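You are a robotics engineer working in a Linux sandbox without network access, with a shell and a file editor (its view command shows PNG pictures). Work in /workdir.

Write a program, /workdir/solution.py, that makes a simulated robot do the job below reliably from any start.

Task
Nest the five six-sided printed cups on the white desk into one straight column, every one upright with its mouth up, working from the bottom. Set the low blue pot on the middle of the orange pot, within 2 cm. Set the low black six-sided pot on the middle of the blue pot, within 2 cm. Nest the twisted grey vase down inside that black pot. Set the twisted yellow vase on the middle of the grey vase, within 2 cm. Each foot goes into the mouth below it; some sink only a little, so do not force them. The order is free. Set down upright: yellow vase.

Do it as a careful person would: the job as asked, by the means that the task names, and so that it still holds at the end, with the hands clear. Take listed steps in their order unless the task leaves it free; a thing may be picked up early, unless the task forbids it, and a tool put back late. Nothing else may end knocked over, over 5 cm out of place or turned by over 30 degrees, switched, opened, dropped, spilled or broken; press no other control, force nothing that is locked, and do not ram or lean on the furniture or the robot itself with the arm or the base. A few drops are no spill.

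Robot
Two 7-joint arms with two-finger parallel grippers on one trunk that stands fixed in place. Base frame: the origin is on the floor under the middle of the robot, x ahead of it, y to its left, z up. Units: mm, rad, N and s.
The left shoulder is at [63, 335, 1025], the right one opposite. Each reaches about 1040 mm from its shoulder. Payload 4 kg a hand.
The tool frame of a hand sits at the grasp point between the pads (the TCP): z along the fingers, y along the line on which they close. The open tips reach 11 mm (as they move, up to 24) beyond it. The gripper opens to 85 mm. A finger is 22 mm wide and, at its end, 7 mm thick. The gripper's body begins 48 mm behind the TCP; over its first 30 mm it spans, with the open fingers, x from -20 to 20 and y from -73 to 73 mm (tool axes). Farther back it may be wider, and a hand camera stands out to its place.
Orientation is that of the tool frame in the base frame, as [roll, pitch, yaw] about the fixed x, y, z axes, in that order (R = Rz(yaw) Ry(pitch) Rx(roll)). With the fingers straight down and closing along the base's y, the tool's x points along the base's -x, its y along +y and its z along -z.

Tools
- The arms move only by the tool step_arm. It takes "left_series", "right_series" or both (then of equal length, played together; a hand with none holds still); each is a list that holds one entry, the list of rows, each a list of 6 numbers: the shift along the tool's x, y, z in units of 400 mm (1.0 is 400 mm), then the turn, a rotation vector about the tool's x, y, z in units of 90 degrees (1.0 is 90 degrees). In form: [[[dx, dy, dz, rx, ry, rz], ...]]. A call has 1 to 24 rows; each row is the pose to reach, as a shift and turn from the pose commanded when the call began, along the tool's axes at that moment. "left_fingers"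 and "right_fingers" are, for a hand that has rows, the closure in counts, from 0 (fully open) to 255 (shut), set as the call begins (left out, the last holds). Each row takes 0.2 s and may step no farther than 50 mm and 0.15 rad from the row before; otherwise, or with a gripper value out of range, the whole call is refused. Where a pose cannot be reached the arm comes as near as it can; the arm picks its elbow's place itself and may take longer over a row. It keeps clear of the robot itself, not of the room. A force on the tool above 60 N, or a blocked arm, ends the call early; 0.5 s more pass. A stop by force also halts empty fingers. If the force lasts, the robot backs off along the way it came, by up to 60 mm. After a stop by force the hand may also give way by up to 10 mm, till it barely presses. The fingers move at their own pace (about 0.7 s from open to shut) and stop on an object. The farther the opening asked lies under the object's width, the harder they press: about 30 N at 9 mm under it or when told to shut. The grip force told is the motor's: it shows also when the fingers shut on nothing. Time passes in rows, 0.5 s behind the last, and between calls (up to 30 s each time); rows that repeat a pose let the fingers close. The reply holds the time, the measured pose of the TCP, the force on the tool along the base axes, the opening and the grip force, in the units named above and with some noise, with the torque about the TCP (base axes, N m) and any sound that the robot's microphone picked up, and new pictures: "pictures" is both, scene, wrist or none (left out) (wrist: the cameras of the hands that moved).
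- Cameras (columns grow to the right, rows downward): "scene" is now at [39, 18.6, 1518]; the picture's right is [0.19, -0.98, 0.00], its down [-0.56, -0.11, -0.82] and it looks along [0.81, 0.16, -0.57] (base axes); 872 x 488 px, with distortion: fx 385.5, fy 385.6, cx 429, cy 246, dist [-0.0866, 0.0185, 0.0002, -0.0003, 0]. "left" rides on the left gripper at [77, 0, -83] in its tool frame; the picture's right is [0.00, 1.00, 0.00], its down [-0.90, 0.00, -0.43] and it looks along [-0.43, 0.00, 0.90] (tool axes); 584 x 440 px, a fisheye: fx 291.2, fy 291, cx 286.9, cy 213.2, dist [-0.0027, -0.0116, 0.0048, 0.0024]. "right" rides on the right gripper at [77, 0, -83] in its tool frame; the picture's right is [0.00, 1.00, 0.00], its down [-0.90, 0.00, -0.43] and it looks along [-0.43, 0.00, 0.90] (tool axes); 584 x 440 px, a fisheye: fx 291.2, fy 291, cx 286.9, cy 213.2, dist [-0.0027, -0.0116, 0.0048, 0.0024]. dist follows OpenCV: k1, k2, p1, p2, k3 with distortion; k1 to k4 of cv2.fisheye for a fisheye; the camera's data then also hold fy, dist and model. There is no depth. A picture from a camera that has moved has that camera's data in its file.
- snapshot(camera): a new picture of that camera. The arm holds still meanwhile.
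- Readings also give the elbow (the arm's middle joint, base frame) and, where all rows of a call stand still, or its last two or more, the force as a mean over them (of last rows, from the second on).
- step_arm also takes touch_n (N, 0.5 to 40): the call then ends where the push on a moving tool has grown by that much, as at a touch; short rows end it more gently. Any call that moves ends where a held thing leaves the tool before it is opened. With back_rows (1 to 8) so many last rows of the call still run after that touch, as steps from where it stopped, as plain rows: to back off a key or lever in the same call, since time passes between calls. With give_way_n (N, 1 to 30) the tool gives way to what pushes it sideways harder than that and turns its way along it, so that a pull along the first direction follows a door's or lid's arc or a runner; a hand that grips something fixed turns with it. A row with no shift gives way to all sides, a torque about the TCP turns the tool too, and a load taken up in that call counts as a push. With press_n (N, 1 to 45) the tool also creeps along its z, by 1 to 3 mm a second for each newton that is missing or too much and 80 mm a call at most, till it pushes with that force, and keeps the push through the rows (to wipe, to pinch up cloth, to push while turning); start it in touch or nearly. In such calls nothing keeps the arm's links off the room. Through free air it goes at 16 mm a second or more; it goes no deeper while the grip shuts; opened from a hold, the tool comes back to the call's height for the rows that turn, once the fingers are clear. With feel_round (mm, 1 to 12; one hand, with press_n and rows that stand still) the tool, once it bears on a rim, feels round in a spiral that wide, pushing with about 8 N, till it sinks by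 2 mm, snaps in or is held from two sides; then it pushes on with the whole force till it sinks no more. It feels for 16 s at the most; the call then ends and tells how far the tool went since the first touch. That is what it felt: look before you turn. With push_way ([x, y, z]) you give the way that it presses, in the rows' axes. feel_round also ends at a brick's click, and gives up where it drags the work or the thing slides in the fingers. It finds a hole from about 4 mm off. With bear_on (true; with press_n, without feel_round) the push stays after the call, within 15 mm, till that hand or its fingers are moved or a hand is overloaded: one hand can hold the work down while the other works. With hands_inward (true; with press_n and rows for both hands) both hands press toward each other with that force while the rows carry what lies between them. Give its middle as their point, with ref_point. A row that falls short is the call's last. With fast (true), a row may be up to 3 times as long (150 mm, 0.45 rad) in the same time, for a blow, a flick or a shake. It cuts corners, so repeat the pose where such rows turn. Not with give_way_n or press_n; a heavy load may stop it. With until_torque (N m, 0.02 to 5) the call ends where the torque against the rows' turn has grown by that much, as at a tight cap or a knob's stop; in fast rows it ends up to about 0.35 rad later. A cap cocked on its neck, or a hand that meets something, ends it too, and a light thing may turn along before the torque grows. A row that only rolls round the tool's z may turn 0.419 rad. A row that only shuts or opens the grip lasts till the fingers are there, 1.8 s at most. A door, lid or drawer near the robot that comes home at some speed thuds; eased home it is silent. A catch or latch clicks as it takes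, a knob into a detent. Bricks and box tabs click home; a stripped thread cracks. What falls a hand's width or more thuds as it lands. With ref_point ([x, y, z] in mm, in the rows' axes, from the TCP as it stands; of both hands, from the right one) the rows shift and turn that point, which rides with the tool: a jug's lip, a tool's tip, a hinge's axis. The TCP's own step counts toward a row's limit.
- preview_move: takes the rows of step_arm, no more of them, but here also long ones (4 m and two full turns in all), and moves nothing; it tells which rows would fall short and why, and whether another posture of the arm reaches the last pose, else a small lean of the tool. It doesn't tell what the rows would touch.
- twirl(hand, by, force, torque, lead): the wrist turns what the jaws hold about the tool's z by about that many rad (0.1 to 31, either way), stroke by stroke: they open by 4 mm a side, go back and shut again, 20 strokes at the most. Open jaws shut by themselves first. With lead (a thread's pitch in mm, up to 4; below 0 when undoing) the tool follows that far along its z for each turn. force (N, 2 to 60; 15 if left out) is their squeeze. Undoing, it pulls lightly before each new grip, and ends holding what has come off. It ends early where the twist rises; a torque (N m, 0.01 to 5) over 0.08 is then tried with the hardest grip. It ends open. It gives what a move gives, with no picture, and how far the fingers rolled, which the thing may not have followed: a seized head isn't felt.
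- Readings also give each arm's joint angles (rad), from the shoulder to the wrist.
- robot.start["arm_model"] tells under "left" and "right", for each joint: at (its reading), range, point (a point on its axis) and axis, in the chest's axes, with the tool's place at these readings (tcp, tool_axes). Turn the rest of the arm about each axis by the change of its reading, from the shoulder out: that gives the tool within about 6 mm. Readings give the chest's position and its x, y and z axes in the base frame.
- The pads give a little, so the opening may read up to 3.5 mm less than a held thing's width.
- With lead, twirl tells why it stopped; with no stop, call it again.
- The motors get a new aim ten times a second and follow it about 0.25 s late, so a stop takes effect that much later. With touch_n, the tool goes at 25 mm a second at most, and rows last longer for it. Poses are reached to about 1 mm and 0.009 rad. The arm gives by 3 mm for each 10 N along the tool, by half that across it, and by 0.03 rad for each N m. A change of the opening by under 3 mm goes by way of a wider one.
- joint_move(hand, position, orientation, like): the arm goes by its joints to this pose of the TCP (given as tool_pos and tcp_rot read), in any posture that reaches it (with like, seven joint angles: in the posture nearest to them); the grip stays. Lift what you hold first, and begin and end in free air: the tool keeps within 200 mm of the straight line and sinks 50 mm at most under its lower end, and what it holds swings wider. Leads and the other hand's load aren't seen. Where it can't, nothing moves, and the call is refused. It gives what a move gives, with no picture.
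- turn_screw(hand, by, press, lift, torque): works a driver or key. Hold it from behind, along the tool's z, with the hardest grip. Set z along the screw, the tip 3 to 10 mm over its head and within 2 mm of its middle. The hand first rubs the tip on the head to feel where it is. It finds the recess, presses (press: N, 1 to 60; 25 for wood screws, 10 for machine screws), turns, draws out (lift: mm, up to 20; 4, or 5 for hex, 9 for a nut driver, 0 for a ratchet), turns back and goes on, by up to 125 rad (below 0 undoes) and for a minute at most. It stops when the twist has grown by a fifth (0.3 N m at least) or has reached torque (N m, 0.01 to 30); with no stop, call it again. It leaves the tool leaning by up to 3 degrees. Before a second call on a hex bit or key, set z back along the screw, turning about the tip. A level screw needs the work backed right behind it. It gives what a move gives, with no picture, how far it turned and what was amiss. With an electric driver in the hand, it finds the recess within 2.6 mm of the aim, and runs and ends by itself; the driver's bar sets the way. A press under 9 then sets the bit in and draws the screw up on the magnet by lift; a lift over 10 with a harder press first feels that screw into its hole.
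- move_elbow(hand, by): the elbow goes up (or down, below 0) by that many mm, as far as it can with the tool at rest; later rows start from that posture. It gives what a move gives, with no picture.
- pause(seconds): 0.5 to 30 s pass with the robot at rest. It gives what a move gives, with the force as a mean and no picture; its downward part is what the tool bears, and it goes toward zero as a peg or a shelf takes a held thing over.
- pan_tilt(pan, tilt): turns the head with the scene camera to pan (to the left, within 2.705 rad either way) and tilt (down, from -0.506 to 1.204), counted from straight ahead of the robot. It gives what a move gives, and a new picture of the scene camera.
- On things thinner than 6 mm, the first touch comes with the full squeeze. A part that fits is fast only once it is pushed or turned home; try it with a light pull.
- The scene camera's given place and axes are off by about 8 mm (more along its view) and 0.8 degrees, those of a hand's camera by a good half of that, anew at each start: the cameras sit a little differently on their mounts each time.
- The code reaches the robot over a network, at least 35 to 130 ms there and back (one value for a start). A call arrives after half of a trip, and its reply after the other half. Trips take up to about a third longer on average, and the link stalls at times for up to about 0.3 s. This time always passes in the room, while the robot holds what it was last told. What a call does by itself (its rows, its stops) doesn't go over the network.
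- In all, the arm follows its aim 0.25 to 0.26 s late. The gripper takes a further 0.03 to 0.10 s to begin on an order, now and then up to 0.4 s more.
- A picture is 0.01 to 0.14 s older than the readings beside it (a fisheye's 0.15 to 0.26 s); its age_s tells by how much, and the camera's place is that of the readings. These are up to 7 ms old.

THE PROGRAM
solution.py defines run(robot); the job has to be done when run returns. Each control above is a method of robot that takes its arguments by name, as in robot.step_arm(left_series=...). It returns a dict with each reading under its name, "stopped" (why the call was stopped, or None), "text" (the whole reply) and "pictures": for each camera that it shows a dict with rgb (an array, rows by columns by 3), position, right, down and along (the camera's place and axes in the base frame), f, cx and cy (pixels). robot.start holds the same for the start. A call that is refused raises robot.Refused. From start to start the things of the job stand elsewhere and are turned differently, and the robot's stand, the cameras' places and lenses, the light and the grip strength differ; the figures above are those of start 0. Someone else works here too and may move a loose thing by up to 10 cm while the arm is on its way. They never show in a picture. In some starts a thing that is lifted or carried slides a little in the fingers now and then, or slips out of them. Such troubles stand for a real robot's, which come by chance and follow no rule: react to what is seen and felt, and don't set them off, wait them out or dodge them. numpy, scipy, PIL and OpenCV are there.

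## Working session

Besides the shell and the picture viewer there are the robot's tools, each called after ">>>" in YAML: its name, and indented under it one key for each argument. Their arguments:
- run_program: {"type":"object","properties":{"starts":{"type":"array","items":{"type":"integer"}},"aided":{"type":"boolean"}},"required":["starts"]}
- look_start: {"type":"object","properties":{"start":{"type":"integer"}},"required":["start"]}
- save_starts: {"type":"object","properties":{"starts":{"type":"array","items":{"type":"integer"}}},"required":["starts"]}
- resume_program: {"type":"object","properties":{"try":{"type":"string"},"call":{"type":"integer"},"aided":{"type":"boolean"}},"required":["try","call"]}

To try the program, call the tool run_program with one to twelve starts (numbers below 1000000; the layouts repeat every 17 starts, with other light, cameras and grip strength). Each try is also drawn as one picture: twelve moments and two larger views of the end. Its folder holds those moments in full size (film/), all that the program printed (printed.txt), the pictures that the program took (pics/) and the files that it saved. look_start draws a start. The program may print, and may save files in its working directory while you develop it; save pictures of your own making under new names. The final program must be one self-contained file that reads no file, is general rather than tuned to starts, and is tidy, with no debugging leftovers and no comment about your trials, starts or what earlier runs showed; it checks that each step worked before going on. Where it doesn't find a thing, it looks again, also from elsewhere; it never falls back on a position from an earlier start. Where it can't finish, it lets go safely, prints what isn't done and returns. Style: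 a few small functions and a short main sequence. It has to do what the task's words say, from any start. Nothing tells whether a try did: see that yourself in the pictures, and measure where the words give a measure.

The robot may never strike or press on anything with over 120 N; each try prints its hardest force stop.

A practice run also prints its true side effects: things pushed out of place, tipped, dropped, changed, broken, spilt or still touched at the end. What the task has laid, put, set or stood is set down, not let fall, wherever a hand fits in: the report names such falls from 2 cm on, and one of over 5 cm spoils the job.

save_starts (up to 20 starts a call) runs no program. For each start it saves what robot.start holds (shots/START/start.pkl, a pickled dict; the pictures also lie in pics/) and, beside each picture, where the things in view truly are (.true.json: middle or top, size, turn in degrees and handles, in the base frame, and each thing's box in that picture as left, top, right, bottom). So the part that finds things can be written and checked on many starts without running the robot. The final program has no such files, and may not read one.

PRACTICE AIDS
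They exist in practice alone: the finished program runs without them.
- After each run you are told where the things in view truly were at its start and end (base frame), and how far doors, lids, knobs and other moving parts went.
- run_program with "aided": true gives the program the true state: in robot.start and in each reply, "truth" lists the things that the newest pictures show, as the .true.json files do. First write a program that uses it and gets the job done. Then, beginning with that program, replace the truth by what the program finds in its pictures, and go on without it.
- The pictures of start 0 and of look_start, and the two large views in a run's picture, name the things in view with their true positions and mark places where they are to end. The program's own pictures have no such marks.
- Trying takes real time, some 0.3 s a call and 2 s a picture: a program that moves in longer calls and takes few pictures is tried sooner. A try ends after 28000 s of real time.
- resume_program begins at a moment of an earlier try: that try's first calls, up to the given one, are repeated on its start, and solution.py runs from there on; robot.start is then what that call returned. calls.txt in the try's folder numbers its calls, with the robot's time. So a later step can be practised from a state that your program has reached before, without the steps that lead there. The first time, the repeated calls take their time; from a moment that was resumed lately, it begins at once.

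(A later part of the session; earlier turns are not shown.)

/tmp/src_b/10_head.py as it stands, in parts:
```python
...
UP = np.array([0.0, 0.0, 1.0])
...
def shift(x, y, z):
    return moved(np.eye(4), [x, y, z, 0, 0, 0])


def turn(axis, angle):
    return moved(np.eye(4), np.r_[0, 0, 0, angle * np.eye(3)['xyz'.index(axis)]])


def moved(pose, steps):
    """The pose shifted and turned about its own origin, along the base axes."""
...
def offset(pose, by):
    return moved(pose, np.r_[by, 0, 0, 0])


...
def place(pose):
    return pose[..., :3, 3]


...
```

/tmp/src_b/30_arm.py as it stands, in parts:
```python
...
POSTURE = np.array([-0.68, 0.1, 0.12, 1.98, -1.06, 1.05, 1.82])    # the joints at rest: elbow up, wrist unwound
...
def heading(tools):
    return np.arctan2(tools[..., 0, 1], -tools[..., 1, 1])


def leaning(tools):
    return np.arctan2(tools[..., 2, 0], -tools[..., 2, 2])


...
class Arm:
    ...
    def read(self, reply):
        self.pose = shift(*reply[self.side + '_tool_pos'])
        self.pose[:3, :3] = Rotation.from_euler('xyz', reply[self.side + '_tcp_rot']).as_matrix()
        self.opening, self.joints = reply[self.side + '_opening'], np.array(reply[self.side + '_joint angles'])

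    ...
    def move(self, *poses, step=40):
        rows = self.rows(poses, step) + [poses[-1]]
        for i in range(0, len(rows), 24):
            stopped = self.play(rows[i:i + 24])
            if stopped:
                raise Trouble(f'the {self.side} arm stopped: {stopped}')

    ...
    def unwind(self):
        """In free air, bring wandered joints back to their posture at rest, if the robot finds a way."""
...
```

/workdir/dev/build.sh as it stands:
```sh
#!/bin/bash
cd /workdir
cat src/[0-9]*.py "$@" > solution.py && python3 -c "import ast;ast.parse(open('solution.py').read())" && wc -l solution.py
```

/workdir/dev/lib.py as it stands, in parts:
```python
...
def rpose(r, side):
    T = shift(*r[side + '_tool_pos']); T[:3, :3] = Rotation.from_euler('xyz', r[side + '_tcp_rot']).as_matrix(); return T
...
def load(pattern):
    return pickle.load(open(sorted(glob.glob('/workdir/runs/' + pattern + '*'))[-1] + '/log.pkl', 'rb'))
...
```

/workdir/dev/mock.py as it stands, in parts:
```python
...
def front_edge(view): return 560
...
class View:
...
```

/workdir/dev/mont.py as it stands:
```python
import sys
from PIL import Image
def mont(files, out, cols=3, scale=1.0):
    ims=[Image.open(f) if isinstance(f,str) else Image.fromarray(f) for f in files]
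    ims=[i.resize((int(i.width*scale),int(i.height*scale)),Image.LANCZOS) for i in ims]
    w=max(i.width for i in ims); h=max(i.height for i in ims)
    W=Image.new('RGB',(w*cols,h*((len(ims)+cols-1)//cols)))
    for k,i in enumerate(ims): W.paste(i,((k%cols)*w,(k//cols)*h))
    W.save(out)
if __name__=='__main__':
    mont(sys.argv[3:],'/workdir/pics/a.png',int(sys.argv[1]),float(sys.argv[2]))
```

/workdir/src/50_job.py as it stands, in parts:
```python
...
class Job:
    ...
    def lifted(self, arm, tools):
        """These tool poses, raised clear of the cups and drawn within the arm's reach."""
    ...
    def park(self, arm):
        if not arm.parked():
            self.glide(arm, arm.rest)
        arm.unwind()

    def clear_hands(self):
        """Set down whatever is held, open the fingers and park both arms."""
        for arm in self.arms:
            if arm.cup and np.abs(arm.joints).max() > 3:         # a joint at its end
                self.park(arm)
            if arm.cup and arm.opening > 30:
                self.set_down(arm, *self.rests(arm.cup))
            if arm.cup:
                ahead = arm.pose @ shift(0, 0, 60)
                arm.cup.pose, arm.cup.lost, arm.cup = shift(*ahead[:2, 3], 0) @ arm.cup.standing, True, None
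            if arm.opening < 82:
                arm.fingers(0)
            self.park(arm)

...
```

```bash
cd /workdir && cat dev/j1.py; echo ----; head -c 9000 runs/034_start271/printed.txt; echo; cat dev/proxy.py
```

```text
exec(open('/workdir/dev/lib.py').read())
L = load(sys.argv[1])
for i in range(int(sys.argv[2]), int(sys.argv[3])+1):
    e = L['log'][i-1]
    if e['call'] != 'step_arm': continue
    r, kw = e['reply'], e['kw']; side = 'left' if 'left_series' in kw else 'right'
    T = rpose(r, side)
    print(i, e['fn'][1:], side[0], len(kw[side+'_series'][0]), place(T).round(), 'hd %.0f lean %.0f roll %.2f' % (np.degrees(heading(T)), np.degrees(leaning(T)), T[2,1]), np.array(r[side+'_joint angles']), r['text'].split('\n')[0][:200] if len(sys.argv) > 4 else '')
----
the left arm stopped: it fell short
the left arm stopped: it fell short
the left arm stopped: it fell short
the left arm stopped: it fell short
the left arm stopped: it fell short
the left arm stopped: it fell short
the left arm stopped: it fell short
the left arm stopped: it fell short
the left arm stopped: it fell short
the left arm stopped: it fell short
the left arm stopped: it fell short
the left arm stopped: it fell short
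the left arm stopped: it fell short
the left arm stopped: it fell short
the left arm stopped: it fell short
the left arm stopped: it fell short
the left arm stopped: it fell short
the left arm stopped: it fell short
the left arm stopped: it fell short
the left arm stopped: it fell short
the left arm stopped: it fell short
the left arm stopped: it fell short
the left arm stopped: it fell short
not done: the grey cup is not in the column
not done: the yellow cup is not in the column



import pickle, sys, time
EV = []
def note(*a):
    EV.append((len(PROXY.log), PROXY.t) + a)
class Proxy:
    def __init__(s, robot):
        s.robot, s.start, s.log, s.truth, s.t = robot, robot.start, [], robot.start.get('truth'), 0
        s.Refused = robot.Refused
    def __getattr__(s, name):
        def call(**kw):
            r = getattr(s.robot, name)(**kw)
            if "left_force" in r: s.last = r
            if r.get('truth'): s.truth = r['truth']
            s.t = r.get('t', s.t)
            s.log.append(dict(call=name, kw=kw, reply=r, fn=[f for f in (sys._getframe(i).f_code.co_name for i in range(1, 4))]))
            return r
        return call

def _wrap(cls, name, after):
    f = getattr(cls, name)
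    def g(self, *a, **k):
        r = f(self, *a, **k)
        after(self, r, *a, **k)
        return r
    setattr(cls, name, g)
_find = find
LAST = [None]
def find(*a):
    LAST[0] = _find(*a)
    return LAST[0]
_spot = Job.spot
def spot(self, cup, view, *a, **k):
    before = cup.pose
    try: return _spot(self, cup, view, *a, **k)
    finally: note('spot', sys._getframe(1).f_code.co_name, cup.name, before, None if LAST[0][0] is None else LAST[0][0].copy(), LAST[0][1], view.pose, PROXY.truth)
Job.spot = spot
_wrap(Job, 'survey', lambda j, r: note('survey', len(j.column), {c.name: c.pose for c in j.cups}, PROXY.truth))
_wrap(Job, 'insert', lambda j, r, arm, base, seat: note('insert', arm.cup.name + ('' if r else ' FAILED') + ' rel%.0f' % (np.degrees(np.arctan2(*(np.linalg.inv(base.pose) @ arm.pose @ arm.hold)[1::-1, 0])) % 60), arm.side, arm.pose @ arm.hold, base.pose.copy(), arm.cup.height, PROXY.last[arm.side + '_force'], PROXY.last['stopped']))
_ff = find_fallen
def find_fallen(cup, spots, views):
    r = _ff(cup, spots, views)
    note('spot', 'hunt', cup.name, shift(*sys._getframe(1).f_locals['point']), r[0], r[1], views[-1].pose, PROXY.truth)
    return r
_tinit = Trouble.__init__
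def _ti(self, *a):
    _tinit(self, *a); note('trouble', *a)
Trouble.__init__ = _ti

_run = run
def run(robot):
    global PROXY
    PROXY = Proxy(robot)
    try: _run(PROXY)
    finally: pickle.dump(dict(start=robot.start, log=PROXY.log, ev=EV), open('log.pkl', 'wb'))
```

View /workdir/runs/034_start271/film.png

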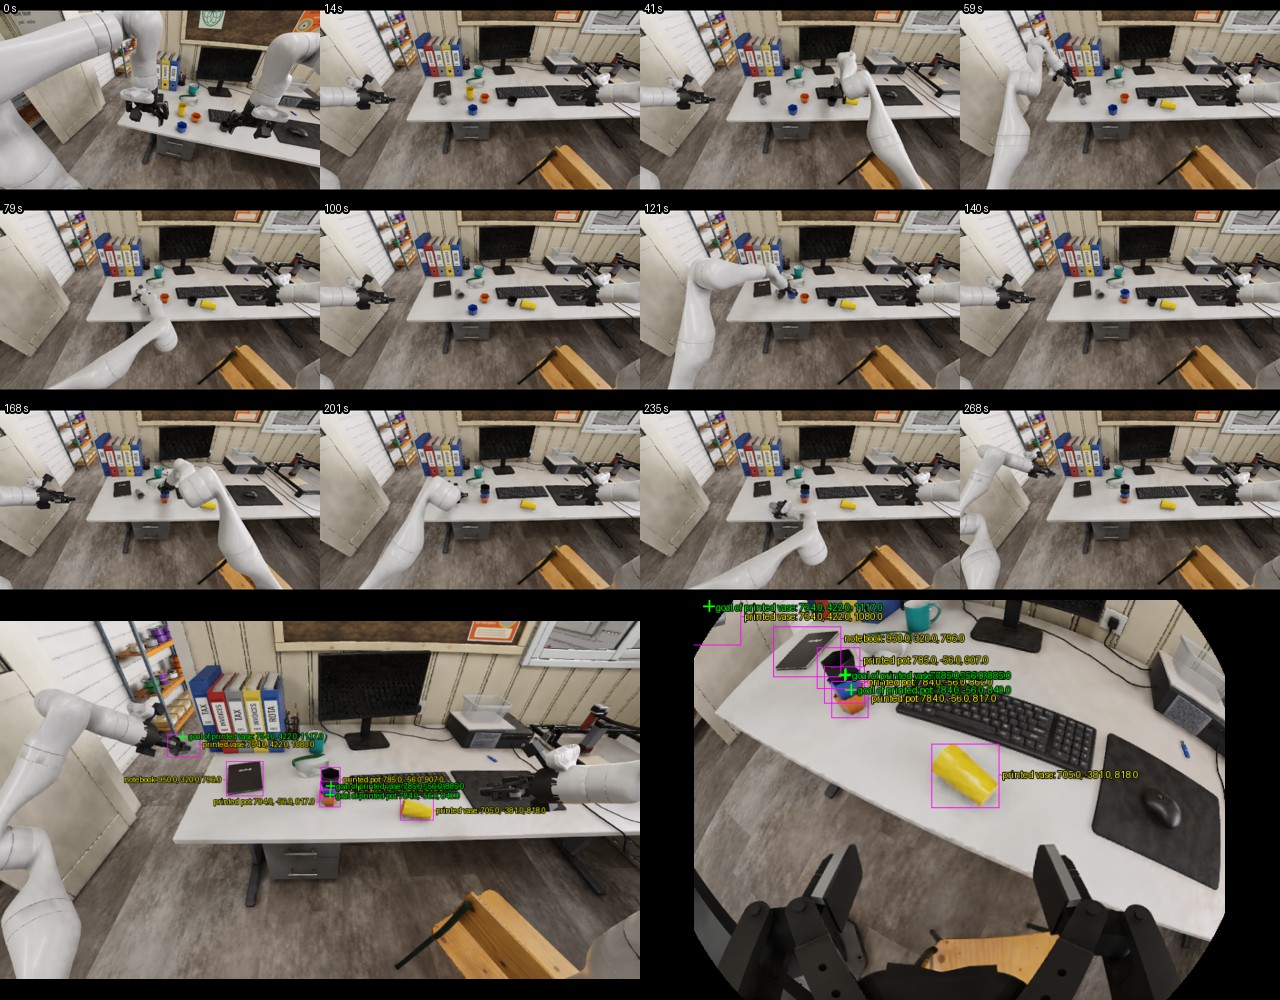

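```bash
cd /workdir && python3 dev/j1.py 034_start271 88 125 x 2>&1 | cut -c1-330; tail -50 runs/034_start271/calls.txt | head -35 | cut -c1-200
```

```text
88 ['play', 'move'] l 13 [714. 205. 970.] hd -9 lean 29 roll -0.00 [ 0.41  0.6   0.36  1.43 -0.33  0.66  0.2 ] t: 180.9
90 ['play', 'move'] l 7 [699.  98. 972.] hd -9 lean 29 roll -0.00 [ 0.65  0.64  0.44  1.36 -0.25  0.7  -0.05] t: 183.0
92 ['play', 'move'] l 17 [ 501.  448. 1100.] hd -26 lean 52 roll 0.00 [-0.66  0.09  0.14  1.99 -1.07  1.03  1.82] t: 191.1
93 ['play', 'move'] l 17 [774. 147. 937.] hd -1 lean 50 roll 0.04 [ 0.58  0.72  0.4   1.62 -2.37  0.01  1.98] t: 195.4
95 ['play', 'move'] l 7 [829. 142. 879.] hd -1 lean 52 roll 0.10 [ 0.55  0.92  0.45  1.48 -2.47  0.14  1.97] t: 197.6
97 ['play', '<genexpr>'] l 13 [828. 144. 820.] hd -1 lean 53 roll 0.12 [ 0.63  1.07  0.6   1.5  -2.6   0.31  1.95] t: 201.2
99 ['play', 'fingers'] l 3 [828. 144. 820.] hd -1 lean 53 roll 0.12 [ 0.63  1.06  0.6   1.5  -2.6   0.3   1.95] t: 203.3
100 ['play', 'move'] l 4 [828. 143. 860.] hd -1 lean 53 roll 0.12 [ 0.59  0.97  0.53  1.5  -2.52  0.23  1.94] t: 204.7
102 ['play', 'move'] l 10 [694. 138. 875.] hd 37 lean 46 roll 0.16 [ 0.98  0.9   0.66  1.56 -2.61 -0.45  1.35] t: 207.8
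103 ['play', '<genexpr>'] l 24 [692. 140. 822.] hd 37 lean 46 roll 0.15 [ 0.98  1.    0.66  1.58 -2.58 -0.38  1.24] t: 212.3
104 ['play', 'fingers'] l 3 [693. 139. 822.] hd 37 lean 46 roll 0.15 [ 0.98  1.    0.66  1.57 -2.58 -0.38  1.24] t: 213.7
105 ['play', 'move'] l 5 [693. 140. 872.] hd 37 lean 46 roll 0.15 [ 0.96  0.89  0.61  1.56 -2.54 -0.47  1.3 ] t: 215.2
107 ['play', 'move'] l 17 [ 498.  449. 1100.] hd -26 lean 52 roll -0.00 [ 0.18  0.13  1.11  2.01 -1.14  1.18  1.9 ] t: 220.0
111 ['play', 'move'] l 17 [642.  91. 923.] hd 54 lean 70 roll -0.01 [ 1.19  1.2   0.79  1.14 -2.63 -1.21  1.2 ] t: 229.2
113 ['play', 'move'] l 8 [689. 153. 877.] hd 57 lean 69 roll 0.33 [ 1.14  1.26  0.86  1.29 -2.6  -0.91  0.79] t: 231.8
115 ['play', '<genexpr>'] l 13 [687. 152. 820.] hd 56 lean 69 roll 0.33 [ 1.13  1.37  0.84  1.27 -2.62 -0.88  0.71] t: 235.3
117 ['play', 'fingers'] l 3 [687. 152. 820.] hd 56 lean 69 roll 0.33 [ 1.13  1.37  0.84  1.27 -2.62 -0.88  0.71] t: 237.5
118 ['play', 'move'] l 4 [688. 151. 859.] hd 56 lean 69 roll 0.33 [ 1.14  1.29  0.86  1.29 -2.61 -0.89  0.77] t: 238.8
120 ['play', 'move'] l 24 [696. 258. 898.] hd -35 lean -1 roll -0.08 [-0.23  1.32 -1.64  0.91 -1.65 -1.8   3.06] t: 244.6
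121 ['play', 'move'] l 23 [696. 260. 912.] hd -34 lean -1 roll -0.08 [-0.22  1.33 -1.72  0.89 -1.58 -1.86  3.06] t: 245.6
122 ['play', 'move'] l 23 [696. 262. 918.] hd -34 lean -1 roll -0.07 [-0.23  1.32 -1.73  0.88 -1.59 -1.86  3.06] t: 246.4
123 ['play', 'move'] l 22 [696. 263. 924.] hd -33 lean -1 roll -0.08 [-0.22  1.31 -1.73  0.87 -1.59 -1.87  3.06] t: 247.2
124 ['play', 'move'] l 22 [695. 264. 930.] hd -33 lean -1 roll -0.07 [-0.22  1.31 -1.76  0.86 -1.57 -1.89  3.07] t: 248.0
125 ['play', 'move'] l 22 [695. 264. 934.] hd -33 lean -1 roll -0.08 [-0.21  1.31 -1.76  0.85 -1.58 -1.9   3.06] t: 248.8
93 195.4 s step_arm
94 195.4 s snapshot
95 197.6 s step_arm
96 197.7 s snapshot
97 201.2 s step_arm
98 201.3 s snapshot
99 203.3 s step_arm
100 204.7 s step_arm
101 204.8 s snapshot
102 207.8 s step_arm
103 212.3 s step_arm
104 213.7 s step_arm
105 215.2 s step_arm
106 215.3 s snapshot
107 220.0 s step_arm
108 221.0 s pan_tilt
109 221.1 s snapshot
110 221.2 s snapshot
111 229.2 s step_arm
112 229.3 s snapshot
113 231.8 s step_arm
114 231.8 s snapshot
115 235.3 s step_arm
116 235.4 s snapshot
117 237.5 s step_arm
118 238.8 s step_arm
119 238.9 s snapshot
120 244.6 s step_arm
121 245.6 s step_arm
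122 246.4 s step_arm
123 247.2 s step_arm
124 248.0 s step_arm
125 248.8 s step_arm
126 249.6 s step_arm
127 250.4 s step_arm
```

View /workdir/runs/034_start274/film.png

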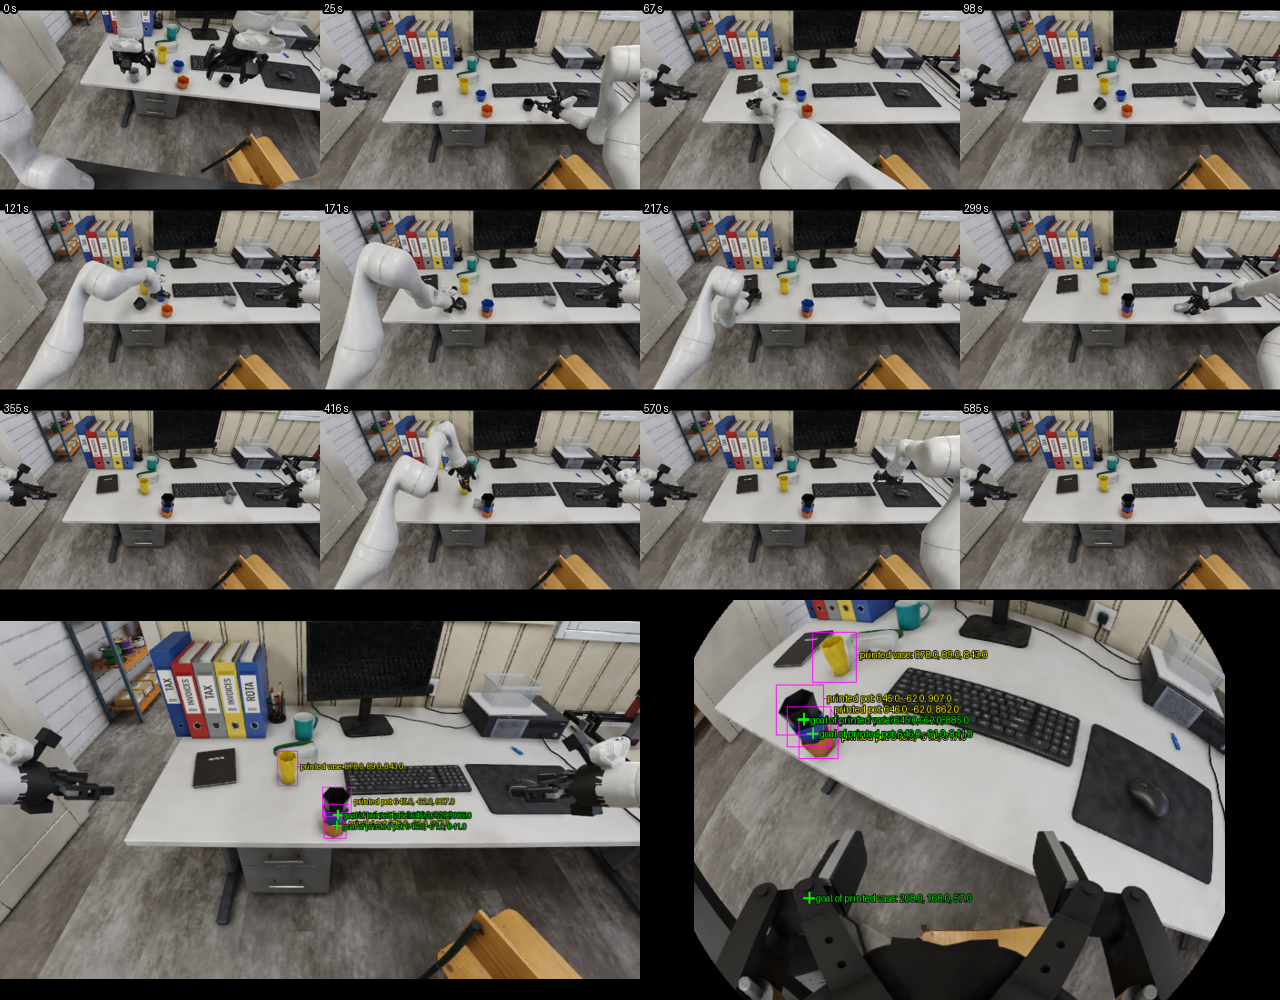

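```bash
cd /workdir && python3 - <<'E'
exec(open('/workdir/dev/lib.py').read())
L = load('034_start271')
for i in (120,121,122):
    print(i, L['log'][i-1]['reply']['text'][:900]); print()
for s in ('left','right'):
    print(s, L['start']['arm_model'][s]['range'])
    print(np.round(L['start']['arm_model'][s]['axis'],2)[-1], np.round(L['start']['arm_model'][s]['tool_axes'],2))
E
python3 dev/ev.py 034_start274 2>&1 | grep -v "spot.*check" | tail -60 | cut -c1-200; python3 dev/slips.py 034
```

```text
120 t: 244.6
left_tool_pos: [696.4, 258.4, 898.0]
left_tcp_rot: [-3.058, 0.014, -0.607]
left_force: [-0.6, -1.0, -0.1]
left_wrist_torque: [-0.01, 0.0, 0.03]
left_opening: 63.1
left_grip_force: 41.4
left_joint angles: [-0.23, 1.318, -1.635, 0.911, -1.649, -1.796, 3.06]
left_elbow: [454.0, 431.1, 1134.4]
left hand out of reach, approached as far as the arm can: row 19 (row 19: joint 7 at its end (1 is at the shoulder); short by 4.0 mm and 0.052 rad)
right_tool_pos: [502.2, -449.2, 1103.4]
right_tcp_rot: [3.136, -0.895, 0.451]
right_force: [0.3, 0.2, -0.3]
right_wrist_torque: [0.02, 0.01, -0.01]
right_opening: 85.3
right_grip_force: 0.1
right_joint angles: [0.04, 0.105, 0.916, 1.99, -1.105, 1.122, 1.85]
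right_elbow: [112.0, -339.9, 1444.9]
left joints allow a turn about the tool's z of: [0.0, -6.109]
chest position: [-0.2, -0.1, 1024.8]
chest axes: [[1.0, 0.0, 0.0], [0.0, 1.0, 0.0], [0.0, 0.0, 

121 t: 245.6
left_tool_pos: [696.4, 259.7, 911.7]
left_tcp_rot: [-3.058, 0.014, -0.598]
left_force: [-0.8, 0.1, 0.4]
left_wrist_torque: [0.01, 0.01, -0.03]
left_opening: 63.1
left_grip_force: 41.5
left_joint angles: [-0.218, 1.332, -1.724, 0.887, -1.578, -1.861, 3.063]
left_elbow: [454.0, 433.6, 1132.9]
left hand out of reach, approached as far as the arm can: row 2 (row 2: joint 7 at its end (1 is at the shoulder); short by 20.0 mm and 0.07 rad)
right_tool_pos: [502.2, -449.2, 1103.5]
right_tcp_rot: [3.136, -0.895, 0.452]
right_force: [0.5, 0.0, 0.8]
right_wrist_torque: [-0.03, 0.03, -0.01]
right_opening: 85.3
right_grip_force: 0.1
right_joint angles: [0.04, 0.105, 0.916, 1.99, -1.105, 1.122, 1.85]
right_elbow: [106.6, -334.3, 1442.1]
left joints allow a turn about the tool's z of: [0.0, -6.109]
chest position: [-0.2, -0.1, 1024.8]
chest axes: [[1.0, 0.0, 0.0], [0.0, 1.0, 0.0], [0.0, 0.0, 1

122 t: 246.4
left_tool_pos: [695.8, 262.2, 917.9]
left_tcp_rot: [-3.067, 0.009, -0.59]
left_force: [0.0, 0.7, -0.2]
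left_wrist_torque: [0.02, -0.01, 0.01]
left_opening: 63.1
left_grip_force: 42.1
left_joint angles: [-0.225, 1.323, -1.731, 0.881, -1.588, -1.864, 3.063]
left_elbow: [453.1, 429.4, 1133.7]
left hand out of reach, approached as far as the arm can: row 1 (row 1: joint 7 at its end (1 is at the shoulder); short by 8.0 mm and 0.017 rad)
right_tool_pos: [502.2, -449.3, 1103.5]
right_tcp_rot: [3.136, -0.895, 0.452]
right_force: [0.6, 0.9, -0.3]
right_wrist_torque: [0.03, 0.01, -0.01]
right_opening: 85.3
right_grip_force: 0.0
right_joint angles: [0.04, 0.105, 0.916, 1.99, -1.105, 1.122, 1.852]
right_elbow: [109.7, -335.9, 1443.1]
left joints allow a turn about the tool's z of: [0.0, -6.109]
chest position: [-0.2, -0.1, 1024.8]
chest axes: [[1.0, 0.0, 0.0], [0.0, 1.0, 0.0], [0.0, 0.0, 1

left [[-3.05433, 3.05433], [-2.19911, 2.19911], [-3.05433, 3.05433], [0.03491, 2.53073], [-3.05433, 3.05433], [-2.04204, 2.04204], [-3.05433, 3.05433]]
[ 0. -0. -1.] [[-1.  0. -0.]
 [ 0.  1. -0.]
 [ 0. -0. -1.]]
right [[-3.05433, 3.05433], [-2.19911, 2.19911], [-3.05433, 3.05433], [0.03491, 2.53073], [-3.05433, 3.05433], [-2.04204, 2.04204], [-3.05433, 3.05433]]
[-0. -0.  1.] [[-1.  0. -0.]
 [ 0.  1.  0.]
 [ 0.  0. -1.]]
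127 258.6 release black s0.99 d[-0.  -0.4 -0.1] tilt0.2 err [-1.4  0.8  0.8] tt0
131 264.7 survey col 3 ora[648, -60, 845] blu[648, -60, 890] bla[648, -60, 935] gre[735, -511, 822]t85 yel[849, 85, 896]
135 271.9 hunt grey s0.74 d[-3.   0.2 -6.3] tilt83.7 err [-2.2  0.5  2.4] tt84
136 278.3 SKEW grey asked 0.5 z -15.0 lean 0.69 [ 739. -498.  822.]
138 281.3 check grey s0.72 d[ 1.1 -1.6 -3.4] tilt84.7 err [-1.5 -0.8 -0.4] tt84
140 283.6 check grey s0.88 d[ 1.2 -0.3  0.4] tilt85.0 err [-0.5 -1.1  0.2] tt84
142 287.4 check grey s0.88 d[-0.6  0.8 -0.1] tilt84.3 err [-0.8 -0.4 -0.4] tt84
145 290.8 see_held grey s0.86 d[-0.  0. -0.] tilt84.1 err [-0.2 -1.5  0.3] tt84
145 290.8 SKEW grey got 0.36 opening 67.7 tilt 84.0
150 301.8 release grey s0.82 d[-0.6  0.2  0.8] tilt84.5 err [ 0.5 -1.6  0.1] tt84
154 306.7 survey col 3 ora[648, -60, 845] blu[648, -60, 890] bla[648, -60, 935] gre[685, -437, 822]t85 yel[849, 85, 896]
154 306.7 SKEW grey asked 0.0 z -15.0 lean -0.17 [ 685. -422.  820.]
156 314.4 check grey s0.79 d[0.  2.1 0.1] tilt84.2 err [0.2 0.4 0. ] tt84
158 316.8 check grey s0.85 d[ 0.3 -0.1  0.3] tilt84.3 err [0.5 0.3 0.4] tt84
160 320.5 check grey s0.79 d[ 0.3 -0.7  0.9] tilt84.6 err [ 0.7 -0.4  1.5] tt84
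163 323.9 see_held grey s0.91 d[-0.  0. -0.] tilt84.6 err [0.8 0.3 1.4] tt84
163 323.9 SKEW grey got 0.0 opening 62.1 tilt 85.0
168 336.7 release grey s0.75 d[ 0.2 -0.1 -0.2] tilt0.3 err [-0.9  0.7 -0.2] tt0
173 355.4 survey col 3 ora[648, -60, 845] blu[648, -60, 890] bla[648, -60, 935] gre[765, -478, 868] yel[849, 85, 896]
175 361.0 check grey s0.86 d[-0.5 -0.2 -0.1] tilt0.2 err [-1.3  0.5 -0.2] tt0
177 363.6 check grey s0.73 d[-11.   54.9   0.7] tilt0.5 err [  1.9 -17.9   0.5] tt0
177 363.6 trouble the grey cup has moved
181 368.3 survey col 3 ora[648, -60, 845] blu[648, -60, 890] bla[648, -60, 935] gre[754, -424, 868] yel[849, 85, 896]
183 374.2 check grey s0.92 d[-3.6 18.  -0.5] tilt0.2 err [-1.8  0.3  0. ] tt0
185 376.8 check grey s0.81 d[0.2 0.1 0.5] tilt0.2 err [-1.6  0.3  0.5] tt0
187 380.6 check grey s0.76 d[-0.1  0.1  0.1] tilt0.1 err [-1.7  0.5  0.6] tt0
190 384.0 see_held grey s0.68 d[0.4 1.  0.1] tilt0.1 err [-0.9  0.3  0.2] tt0
191 388.7 trouble the right arm stopped: stopped in row 13 (right hand): the held thing left the tool; the commanded pose is now the measured one
196 395.0 survey col 3 ora[648, -60, 845] blu[648, -60, 890] bla[648, -60, 935] gre[732, -160, 868] yel[849, 85, 896]
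200 402.1 hunt grey s0.54 d[-12.  175.6  -9.7] tilt85.1 err [-1.5 -0.8 -0. ] tt84
201 410.6 SKEW grey asked 0.0 z -15.0 lean -0.35 [717.   1. 819.]
203 416.1 check grey s0.84 d[1.3 0.3 0.9] tilt84.5 err [ 0.3 -0.5  0.5] tt84
205 418.8 check grey s0.89 d[-0.5  0.3  0.4] tilt84.7 err [-0.1 -0.3  1. ] tt84
207 422.4 check grey s0.68 d[0.3 0.6 0.3] tilt84.7 err [0.1 0.3 1.3] tt84
210 425.8 see_held grey s0.75 d[-0. -0. -0.] tilt84.4 err [-0.5 -0.4  1. ] tt84
210 425.8 SKEW grey got -0.03 opening 62.2 tilt 84.0
211 430.2 trouble the left arm stopped: stopped in row 15 (left hand): the held thing left the tool; the commanded pose is now the measured one
216 438.6 survey col 3 ora[648, -60, 845] blu[648, -60, 890] bla[648, -60, 935] gre[777, 86, 868] yel[849, 85, 896]
220 445.8 hunt grey s0.31 d[  38.6 -211.4    4.4] tilt131.4 err [184.1 -38.3  -1.8] tt0
224 454.2 hunt grey s0.34 d[-233.   -87.1    2.5] tilt58.5 err [10.5  9.3 -4.9] tt0
228 461.8 hunt grey s0.38 d[-35.1 -80.5  46.9] tilt20.3 err [  1.5  14.7 -21.7] tt0
232 471.3 hunt grey s0.25 d[  84.2 -164.1   19.8] tilt58.4 err [ 35.5  39.6 -13.7] tt0
236 478.8 hunt grey none
241 487.4 hunt grey s0.16 d[-135.8  179.7   -6.3] tilt86.0 err [ 63.1 -35.2   4. ] tt0
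245 494.9 hunt grey s0.24 d[-28.8 197.7  35.8] tilt44.1 err [-4.6 -6.6 20.7] tt0
249 501.4 hunt grey none
253 506.1 hunt grey none
253 506.1 trouble the grey cup is not to be seen
257 509.9 survey col 3 ora[648, -60, 845] blu[648, -60, 890] bla[648, -60, 935] gre[777, 86, 868] yel[849, 85, 896]
261 517.6 hunt grey s0.31 d[  38.5 -213.     0.1] tilt131.4 err [189.1 -43.7  -6.1] tt0
265 525.5 hunt grey s0.23 d[-189.2  -62.1  -40. ] tilt180.0 err [24.8 18.9 12. ] tt0
269 533.1 hunt grey s0.35 d[-33.6 -83.8  25.1] tilt22.6 err [  7.9 -15.7   2.1] tt0
273 542.5 hunt grey s0.18 d[  84.1 -169.9   -6.3] tilt62.9 err [ 33.4  32.9 -37.1] tt0
277 549.8 hunt grey none
282 558.2 hunt grey s0.16 d[-163.7 -138.2   -6.3] tilt61.7 err [  76.6 -295.1  -11.8] tt0
286 565.8 hunt grey s0.10 d[-23.7 200.8  30.4] tilt41.2 err [14.3 -3.6 14.1] tt0
290 572.1 hunt grey s0.23 d[-242.1  175.8   -6.3] tilt73.6 err [   8.2 -254.4   -4.3] tt0
294 580.0 hunt grey none
294 580.0 trouble the grey cup is not to be seen
298 584.7 survey col 3 ora[648, -60, 845] blu[648, -60, 890] bla[648, -60, 935] gre[777, 86, 868] yel[849, 85, 896]
034_start263 57 blue move row 16/16 from [683. 164. 863.] at [661.  81. 880.] foot 45 v [0. 0. 0.] tilt 82 -> [664.0, 103.0, 817.0] tilt 0 d [ 3. 22.]
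034_start263 78 blue move row 9/13 from [665. 105. 876.] at [744. -19. 897.] foot 63 v [-62. -97.  16.] tilt 1 -> [806.0, 78.0, 824.0] tilt 82 d [62. 97.]
034_start272 80 black move row 10/21 from [ 705. -469.  865.] at [ 724. -405.  872.] foot 38 v [-0. 42.  4.] tilt 82 -> [728.0, -446.0, 823.0] tilt 82 d [  4. -41.]
034_start272 171 grey move row 9/22 from [658. 110. 860.] at [684.  81. 924.] foot 66 v [ 28. -30.  12.] tilt 85 -> [676.0, -41.0, 818.0] tilt 84 d [  -8. -122.]
034_start274 191 grey move row 13/13 from [ 749. -404.  906.] at [ 720. -191. 1027.] foot 169 v [0. 0. 0.] tilt 0 -> [713.0, -21.0, 817.0] tilt 84 d [ -7. 170.]
034_start274 211 grey move row 15/23 from [718.   3. 861.] at [756.  70. 929.] foot 71 v [-51.  37.  27.] tilt 84 -> [210.0, 168.0, 28.0] tilt 84 d [-546.   98.]
```

```bash
cd /workdir && python3 - <<'E'
from dev.sub import sub
sub('src/50_job.py',
("""    def clear_hands(self):
        \"\"\"Set down whatever is held, open the fingers and park both arms.\"\"\"
        for arm in self.arms:
            if arm.cup and np.abs(arm.joints).max() > 3:         # a joint at its end
                self.park(arm)
""",
"""    def untangle(self, arm):
        \"\"\"Get off a joint's end: roll the wrist back while rising into free air, and unwind there.\"\"\"
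        above = offset(arm.aim, UP * (1130 - arm.aim[2, 3])) @ turn('z', -arm.sign * arm.joints[6] / 3)
        arm.move(*self.lifted(arm, above[None]))
        arm.unwind()

    def clear_hands(self):
        \"\"\"Set down whatever is held, open the fingers and park both arms.\"\"\"
        for arm in self.arms:
            if np.abs(arm.joints).max() > 3:
                self.untangle(arm)
"""),
)
E
python3 - <<'E'
exec(open('/workdir/dev/lib.py').read())
L = load('034_start271')
ev = [e for e in L['ev'] if e[0] <= 120]
sv = [e for e in ev if e[2] == 'survey'][-1]
held = [e for e in ev if e[2] == 'spot' and e[3] == 'see_held'][-1]
T = rpose(L['log'][held[0]-2]['reply'], 'left')
hold = np.linalg.inv(T) @ held[6]
print(sv[0], sv[3], held[0], held[4], hold.round(2))
views = [L['log'][i]['reply']['pictures'] for i in (107, 108, 109)]
pickle.dump(dict(start=L['start'], poses=sv[4], ncol=sv[3], hold=hold, views=views), open('/workdir/dev/r271.pkl', 'wb'))
E
cat > dev/x6.py <<'E'

# scenario: resume 034_start271 at call 120 (left wrist at its end, grey cup in hand)
import pickle
_S = pickle.load(open('/workdir/dev/r271.pkl', 'rb'))
_init = Job.__init__
def _i(job, robot):
    now, robot.start = robot.start, _S['start']
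    _init(job, robot)
    for arm in job.arms:
        arm.read(now); arm.aim = arm.pose
    for c in job.cups: c.pose = _S['poses'][c.name]; c.first_pose = c.pose.copy()
    job.column = job.cups[:_S['ncol']]
    job.views = [View(list(p.values())[0]) for p in _S['views']]
    job.first_views = job.views; job.edge = front_edge(job.views[0])
    job.arms[0].cup, job.arms[0].hold = job.cups[3], _S['hold']
    job.cups[4].first_pose = job.cups[4].pose
Job.__init__ = _i
Arm.unfold = lambda a: None
E
dev/build.sh dev/x6.py dev/proxy.py
```

```text
110 3 119 grey [[ -0.89   0.38  -0.26  -4.63]
 [  0.39   0.92  -0.01  -0.24]
 [  0.24  -0.11  -0.97 -13.82]
 [  0.     0.     0.     1.  ]]
978 solution.py
```

>>> resume_program:
  try: "034_start271"
  call: 120
  aided: true

```text
start 271: the program ran to its end; ended at 369 s after 102 calls; force stops 0; side effects: g printed vase tipped; g printed vase is still touched; picture: runs/035_start271/film.png
truly, at the start (base frame, mm): printed pot middle [661.0, 36.0, 817.0], turned 130.0 degrees; printed pot middle [783.0, -55.0, 817.0], turned -152.0 degrees; printed pot middle [745.0, -264.0, 817.0], turned -92.0 degrees; printed vase middle [768.0, 271.0, 829.0], turned -99.0 degrees; printed vase middle [815.0, 59.0, 843.0], turned -168.0 degrees
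truly, at the end (base frame, mm): printed pot middle [784.0, -56.0, 862.0], turned 133.0 degrees; printed pot middle [784.0, -56.0, 817.0], turned -152.0 degrees; printed pot middle [785.0, -56.0, 907.0], turned -122.0 degrees; printed vase middle [685.0, 288.0, 936.0], turned 129.0 degrees; printed vase middle [705.0, -381.0, 818.0], turned 180.0 degrees; notebook middle [950.0, 320.0, 796.0], turned -78.0 degrees; safety goggles middle [1020.0, 20.0, 827.0], turned -70.0 degrees
the left arm stopped: it fell short
the left arm stopped: it fell short
the left arm stopped: it fell short
the left arm stopped: it fell short
the left arm stopped: it fell short
the left arm stopped: it fell short
the left arm stopped: it fell short
the left arm stopped: it fell short
the left arm stopped: it fell short
the left arm stopped: it fell short
the left arm stopped: it fell short
the left arm stopped: it fell short
the left arm stopped: it fell short
the left arm stopped: it fell short
the left arm stopped: it fell short
the left arm stopped: it fell short
the left arm stopped: it fell short
the left arm stopped: it fell short
the left arm stopped: it fell short
the left arm stopped: it fell short
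the left arm stopped: it fell short
the left arm stopped: it fell short
the left arm stopped: it fell short
the left arm stopped: it fell short
the left arm stopped: it fell short
the left arm stopped: it fell short
not done: the grey cup is not in the column
not done: the yellow cup is not in the column
```

```bash
cd /workdir && python3 - <<'E'
exec(open('/workdir/dev/lib.py').read())
L = load('035_start271')
for i, e in enumerate(L['log'][:16]):
    r = e['reply']; T = rpose(r, 'left')
    print(i+1, e['call'], e['fn'], len(e['kw'].get('left_series', [[]])[0]), place(T).round(), 'hd %.0f lean %.0f roll %.2f' % (np.degrees(heading(T)), np.degrees(leaning(T)), T[2,1]), np.array(r['left_joint angles']), [l for l in r['text'].split('\n') if 'reach' in l])
E
```

```text
1 step_arm ['call', 'play', 'move'] 9 [ 650.  265. 1130.] hd 24 lean 4 roll -0.06 [-0.04  0.91 -1.26  0.41 -2.03 -2.05  2.36] []
2 step_arm ['call', 'play', 'move'] 15 [ 677.  279. 1034.] hd -14 lean -5 roll 0.00 [-0.07  1.11 -1.46  0.38 -1.86 -2.05  3.05] ['left hand out of reach, approached as far as the arm can: row 8 (row 8: joint 6, 7 at its end (1 is at the shoulder); short by 18.0 mm and 0.122 rad)']
3 step_arm ['call', 'play', 'move'] 9 [ 619.  285. 1130.] hd 43 lean -3 roll -0.08 [-0.03  0.82 -0.59  0.41 -2.68 -2.06  2.17] []
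4 step_arm ['call', 'play', 'move'] 17 [ 623.  286. 1130.] hd 37 lean -3 roll -0.07 [ 0.06  0.81 -0.13  0.38 -3.03 -2.05  2.4 ] ['left hand out of reach, approached as far as the arm can: row 3 (row 3: joint 5, 6 at its end (1 is at the shoulder); short by 18.0 mm and 0.122 rad)']
5 step_arm ['call', 'play', 'move'] 8 [ 616.  285. 1130.] hd 82 lean 0 roll -0.09 [-0.01  0.8  -0.45  0.43 -2.8  -2.04  1.52] []
6 step_arm ['call', 'play', 'move'] 23 [676. 286. 976.] hd -16 lean -10 roll -0.03 [-0.07  1.2  -1.45  0.41 -1.81 -2.05  3.06] ['left hand out of reach, approached as far as the arm can: row 16 (row 16: joint 6, 7 at its end (1 is at the shoulder); short by 6.0 mm and 0.07 rad)']
7 step_arm ['call', 'play', 'move'] 9 [ 601.  295. 1116.] hd 37 lean -5 roll -0.16 [ 0.09  0.78 -0.03  0.48 -3.05 -2.05  2.42] ['left hand out of reach, approached as far as the arm can: row 8 (row 8: joint 5, 6 at its end (1 is at the shoulder); short by 17.0 mm and 0.105 rad)']
8 step_arm ['call', 'play', 'move'] 8 [ 594.  296. 1126.] hd 80 lean 3 roll -0.17 [ 0.1   0.75  0.01  0.49 -3.08 -2.06  1.68] ['left hand out of reach, approached as far as the arm can: row 7 (row 7: joint 5, 6 at its end (1 is at the shoulder); short by 3.0 mm and 0.052 rad)']
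9 step_arm ['call', 'play', 'move'] 22 [ 597.  296. 1126.] hd 78 lean 2 roll -0.16 [ 0.09  0.75 -0.    0.5  -3.07 -2.05  1.72] ['left hand out of reach, approached as far as the arm can: row 2 (row 2: joint 5, 6 at its end (1 is at the shoulder); short by 11.0 mm and 0.087 rad)']
10 step_arm ['call', 'play', 'move'] 6 [ 596.  296. 1129.] hd 111 lean 7 roll -0.11 [ 0.1   0.75  0.01  0.5  -3.08 -2.05  1.15] []
11 step_arm ['call', 'play', 'move'] 24 [ 596.  296. 1129.] hd 110 lean 7 roll -0.11 [ 0.1   0.75  0.01  0.5  -3.08 -2.05  1.15] ['left hand out of reach, approached as far as the arm can: row 2 (row 2: joint 5, 6 at its end (1 is at the shoulder); short by 14.0 mm and 0.122 rad)']
12 step_arm ['call', 'play', 'move'] 4 [ 596.  296. 1130.] hd 132 lean 9 roll -0.06 [ 0.1   0.75  0.01  0.49 -3.08 -2.06  0.77] []
13 step_arm ['call', 'play', 'move'] 24 [ 597.  297. 1131.] hd 131 lean 8 roll -0.06 [ 0.09  0.74  0.    0.5  -3.08 -2.04  0.79] ['left hand out of reach, approached as far as the arm can: row 2 (row 2: joint 5, 6 at its end (1 is at the shoulder); short by 11.0 mm and 0.105 rad)']
14 step_arm ['call', 'play', 'move'] 4 [ 598.  297. 1130.] hd 146 lean 9 roll -0.02 [ 0.05  0.75 -0.18  0.49 -2.96 -2.05  0.48] []
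15 step_arm ['call', 'play', 'move'] 24 [ 602.  296. 1130.] hd 143 lean 9 roll -0.03 [ 0.09  0.76 -0.03  0.46 -3.06 -2.06  0.57] ['left hand out of reach, approached as far as the arm can: row 2 (row 2: joint 5, 6 at its end (1 is at the shoulder); short by 6.0 mm and 0.07 rad)']
16 step_arm ['call', 'play', 'move'] 3 [ 602.  296. 1130.] hd 154 lean 9 roll 0.01 [ 0.07  0.76 -0.09  0.46 -3.01 -2.06  0.37] []
```

```bash
cd /workdir && python3 - <<'E'
exec(open('/workdir/dev/lib.py').read())
L = load('035_start271'); S = pickle.load(open('/workdir/dev/r271.pkl','rb'))['start']
print(S['arm_model']['left'].keys()); print(S['arm_model']['left'])
def fk(side, q):
    m = S['arm_model'][side]
    pose = np.eye(4); pose[:3,:3] = np.array(m['tool_axes']).T; pose[:3,3] = m['tcp']
    for p, a, d in list(zip(m['point'], m['axis'], q - m['at']))[::-1]:
        pose = offset(moved(shift(0,0,0), np.r_[0,0,0, d*np.array(a)]) @ offset(pose, -np.array(p)), p)
    return offset(pose, S['chest position'])
for e in L['log'][:3]:
    q = np.array(e['reply']['left_joint angles']); T = rpose(e['reply'], 'left'); F = fk('left', q)
    print(place(T), place(F).round(), np.abs(T[:3,:3]-F[:3,:3]).max().round(3))
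print(place(fk('left', POSTURE)).round(), place(fk('right', POSTURE)).round())
for q in ([-0.23, 1.318, -1.635, 0.911, -1.649, -1.796, 3.06], L['log'][0]['reply']['left_joint angles'], L['log'][10]['reply']['left_joint angles']):
    print()
    for qq in np.linspace(q, POSTURE, 9):
        F = fk('left', qq); print(qq.round(2), place(F).round(), F[:3,2].round(2))
E
```

```text
dict_keys(['at', 'range', 'point', 'axis', 'slides', 'tcp', 'tool_axes'])
{'at': [0.59149, 0.05096, 0.04136, 1.39958, -0.00209, 1.69087, 2.59129], 'range': [[-3.05433, 3.05433], [-2.19911, 2.19911], [-3.05433, 3.05433], [0.03491, 2.53073], [-3.05433, 3.05433], [-2.04204, 2.04204], [-3.05433, 3.05433]], 'point': [[60.0, 330.0, -128.4], [63.0, 334.5, 0.0], [75.5, 333.8, 210.1], [81.0, 322.4, 420.2], [254.1, 208.7, 445.2], [343.6, 153.5, 457.9], [343.5, 153.4, 290.4]], 'axis': [[0.0, 0.0, -1.0], [0.5576, 0.8301, 0.0], [0.0423, -0.0284, 0.9987], [0.5229, 0.8524, 0.0021], [0.8461, -0.5193, 0.1199], [0.5231, 0.8523, 0.0], [0.0001, -0.0001, -1.0]], 'slides': [False, False, False, False, False, False, False], 'tcp': [343.5, 153.4, 148.4], 'tool_axes': [[-1.0, 0.0002, -0.0001], [0.0002, 1.0, -0.0001], [0.0001, -0.0001, -1.0]]}
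[ 650.4  264.6 1129.9] [ 650.  264. 1129.] 0.001
[ 677.3  279.3 1034.1] [ 677.  279. 1034.] 0.002
[ 618.6  284.6 1129.9] [ 619.  285. 1129.] 0.002
[ 500.  444. 1098.] [ 500. -444. 1098.]

[-0.23  1.32 -1.64  0.91 -1.65 -1.8   3.06] [697. 259. 898.] [ 0.04  0.08 -1.  ]
[-0.29  1.17 -1.42  1.04 -1.58 -1.44  2.9 ] [784. 286. 950.] [ 0.42  0.17 -0.89]
[-0.34  1.01 -1.2   1.18 -1.5  -1.08  2.75] [ 842.  310. 1015.] [ 0.69  0.19 -0.7 ]
[-0.4   0.86 -0.98  1.31 -1.43 -0.73  2.6 ] [ 862.  330. 1068.] [ 0.84  0.13 -0.53]
[-0.46  0.71 -0.76  1.45 -1.35 -0.37  2.44] [ 848.  352. 1095.] [ 0.9   0.03 -0.44]
[-0.51  0.56 -0.54  1.58 -1.28 -0.02  2.28] [ 800.  384. 1098.] [ 0.88 -0.08 -0.46]
[-0.57  0.4  -0.32  1.71 -1.21  0.34  2.13] [ 720.  421. 1091.] [ 0.83 -0.16 -0.53]
[-0.62  0.25 -0.1   1.85 -1.13  0.69  1.98] [ 616.  446. 1087.] [ 0.76 -0.25 -0.61]
[-0.68  0.1   0.12  1.98 -1.06  1.05  1.82] [ 500.  444. 1098.] [ 0.7  -0.36 -0.62]

[-0.04  0.91 -1.26  0.41 -2.03 -2.05  2.36] [ 650.  264. 1129.] [ 0.03  0.08 -1.  ]
[-0.12  0.81 -1.09  0.61 -1.91 -1.67  2.3 ] [ 745.  333. 1175.] [ 0.42  0.3  -0.86]
[-0.2   0.71 -0.92  0.8  -1.78 -1.28  2.23] [ 810.  393. 1247.] [ 0.69  0.43 -0.58]
[-0.28  0.61 -0.75  1.   -1.66 -0.89  2.16] [ 842.  428. 1308.] [ 0.85  0.43 -0.31]
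[-0.36  0.51 -0.57  1.2  -1.54 -0.5   2.09] [ 844.  444. 1326.] [ 0.94  0.31 -0.17]
[-0.44  0.4  -0.4   1.39 -1.42 -0.11  2.02] [ 814.  457. 1293.] [ 0.97  0.15 -0.19]
[-0.52  0.3  -0.23  1.59 -1.3   0.27  1.96] [ 745.  472. 1224.] [ 0.94 -0.   -0.35]
[-0.6   0.2  -0.05  1.78 -1.18  0.66  1.89] [ 634.  474. 1148.] [ 0.83 -0.16 -0.53]
[-0.68  0.1   0.12  1.98 -1.06  1.05  1.82] [ 500.  444. 1098.] [ 0.7  -0.36 -0.62]

[ 0.1   0.75  0.01  0.5  -3.08 -2.05  1.15] [ 596.  296. 1129.] [-0.14  0.07 -0.99]
[ 0.    0.67  0.02  0.68 -2.83 -1.66  1.24] [ 663.  432. 1134.] [ 0.12  0.32 -0.94]
[-0.1   0.59  0.04  0.87 -2.57 -1.27  1.32] [ 699.  567. 1179.] [ 0.32  0.57 -0.76]
[-0.19  0.5   0.05  1.05 -2.32 -0.89  1.4 ] [ 716.  662. 1241.] [ 0.49  0.71 -0.51]
[-0.29  0.42  0.06  1.24 -2.07 -0.5   1.49] [ 724.  701. 1289.] [ 0.66  0.69 -0.3 ]
[-0.39  0.34  0.08  1.42 -1.82 -0.11  1.57] [ 721.  687. 1294.] [ 0.82  0.53 -0.22]
[-0.49  0.26  0.09  1.61 -1.56  0.28  1.65] [ 692.  631. 1249.] [ 0.92  0.28 -0.29]
[-0.58  0.18  0.11  1.79 -1.31  0.66  1.74] [ 621.  547. 1171.] [ 0.88 -0.03 -0.47]
[-0.68  0.1   0.12  1.98 -1.06  1.05  1.82] [ 500.  444. 1098.] [ 0.7  -0.36 -0.62]
```

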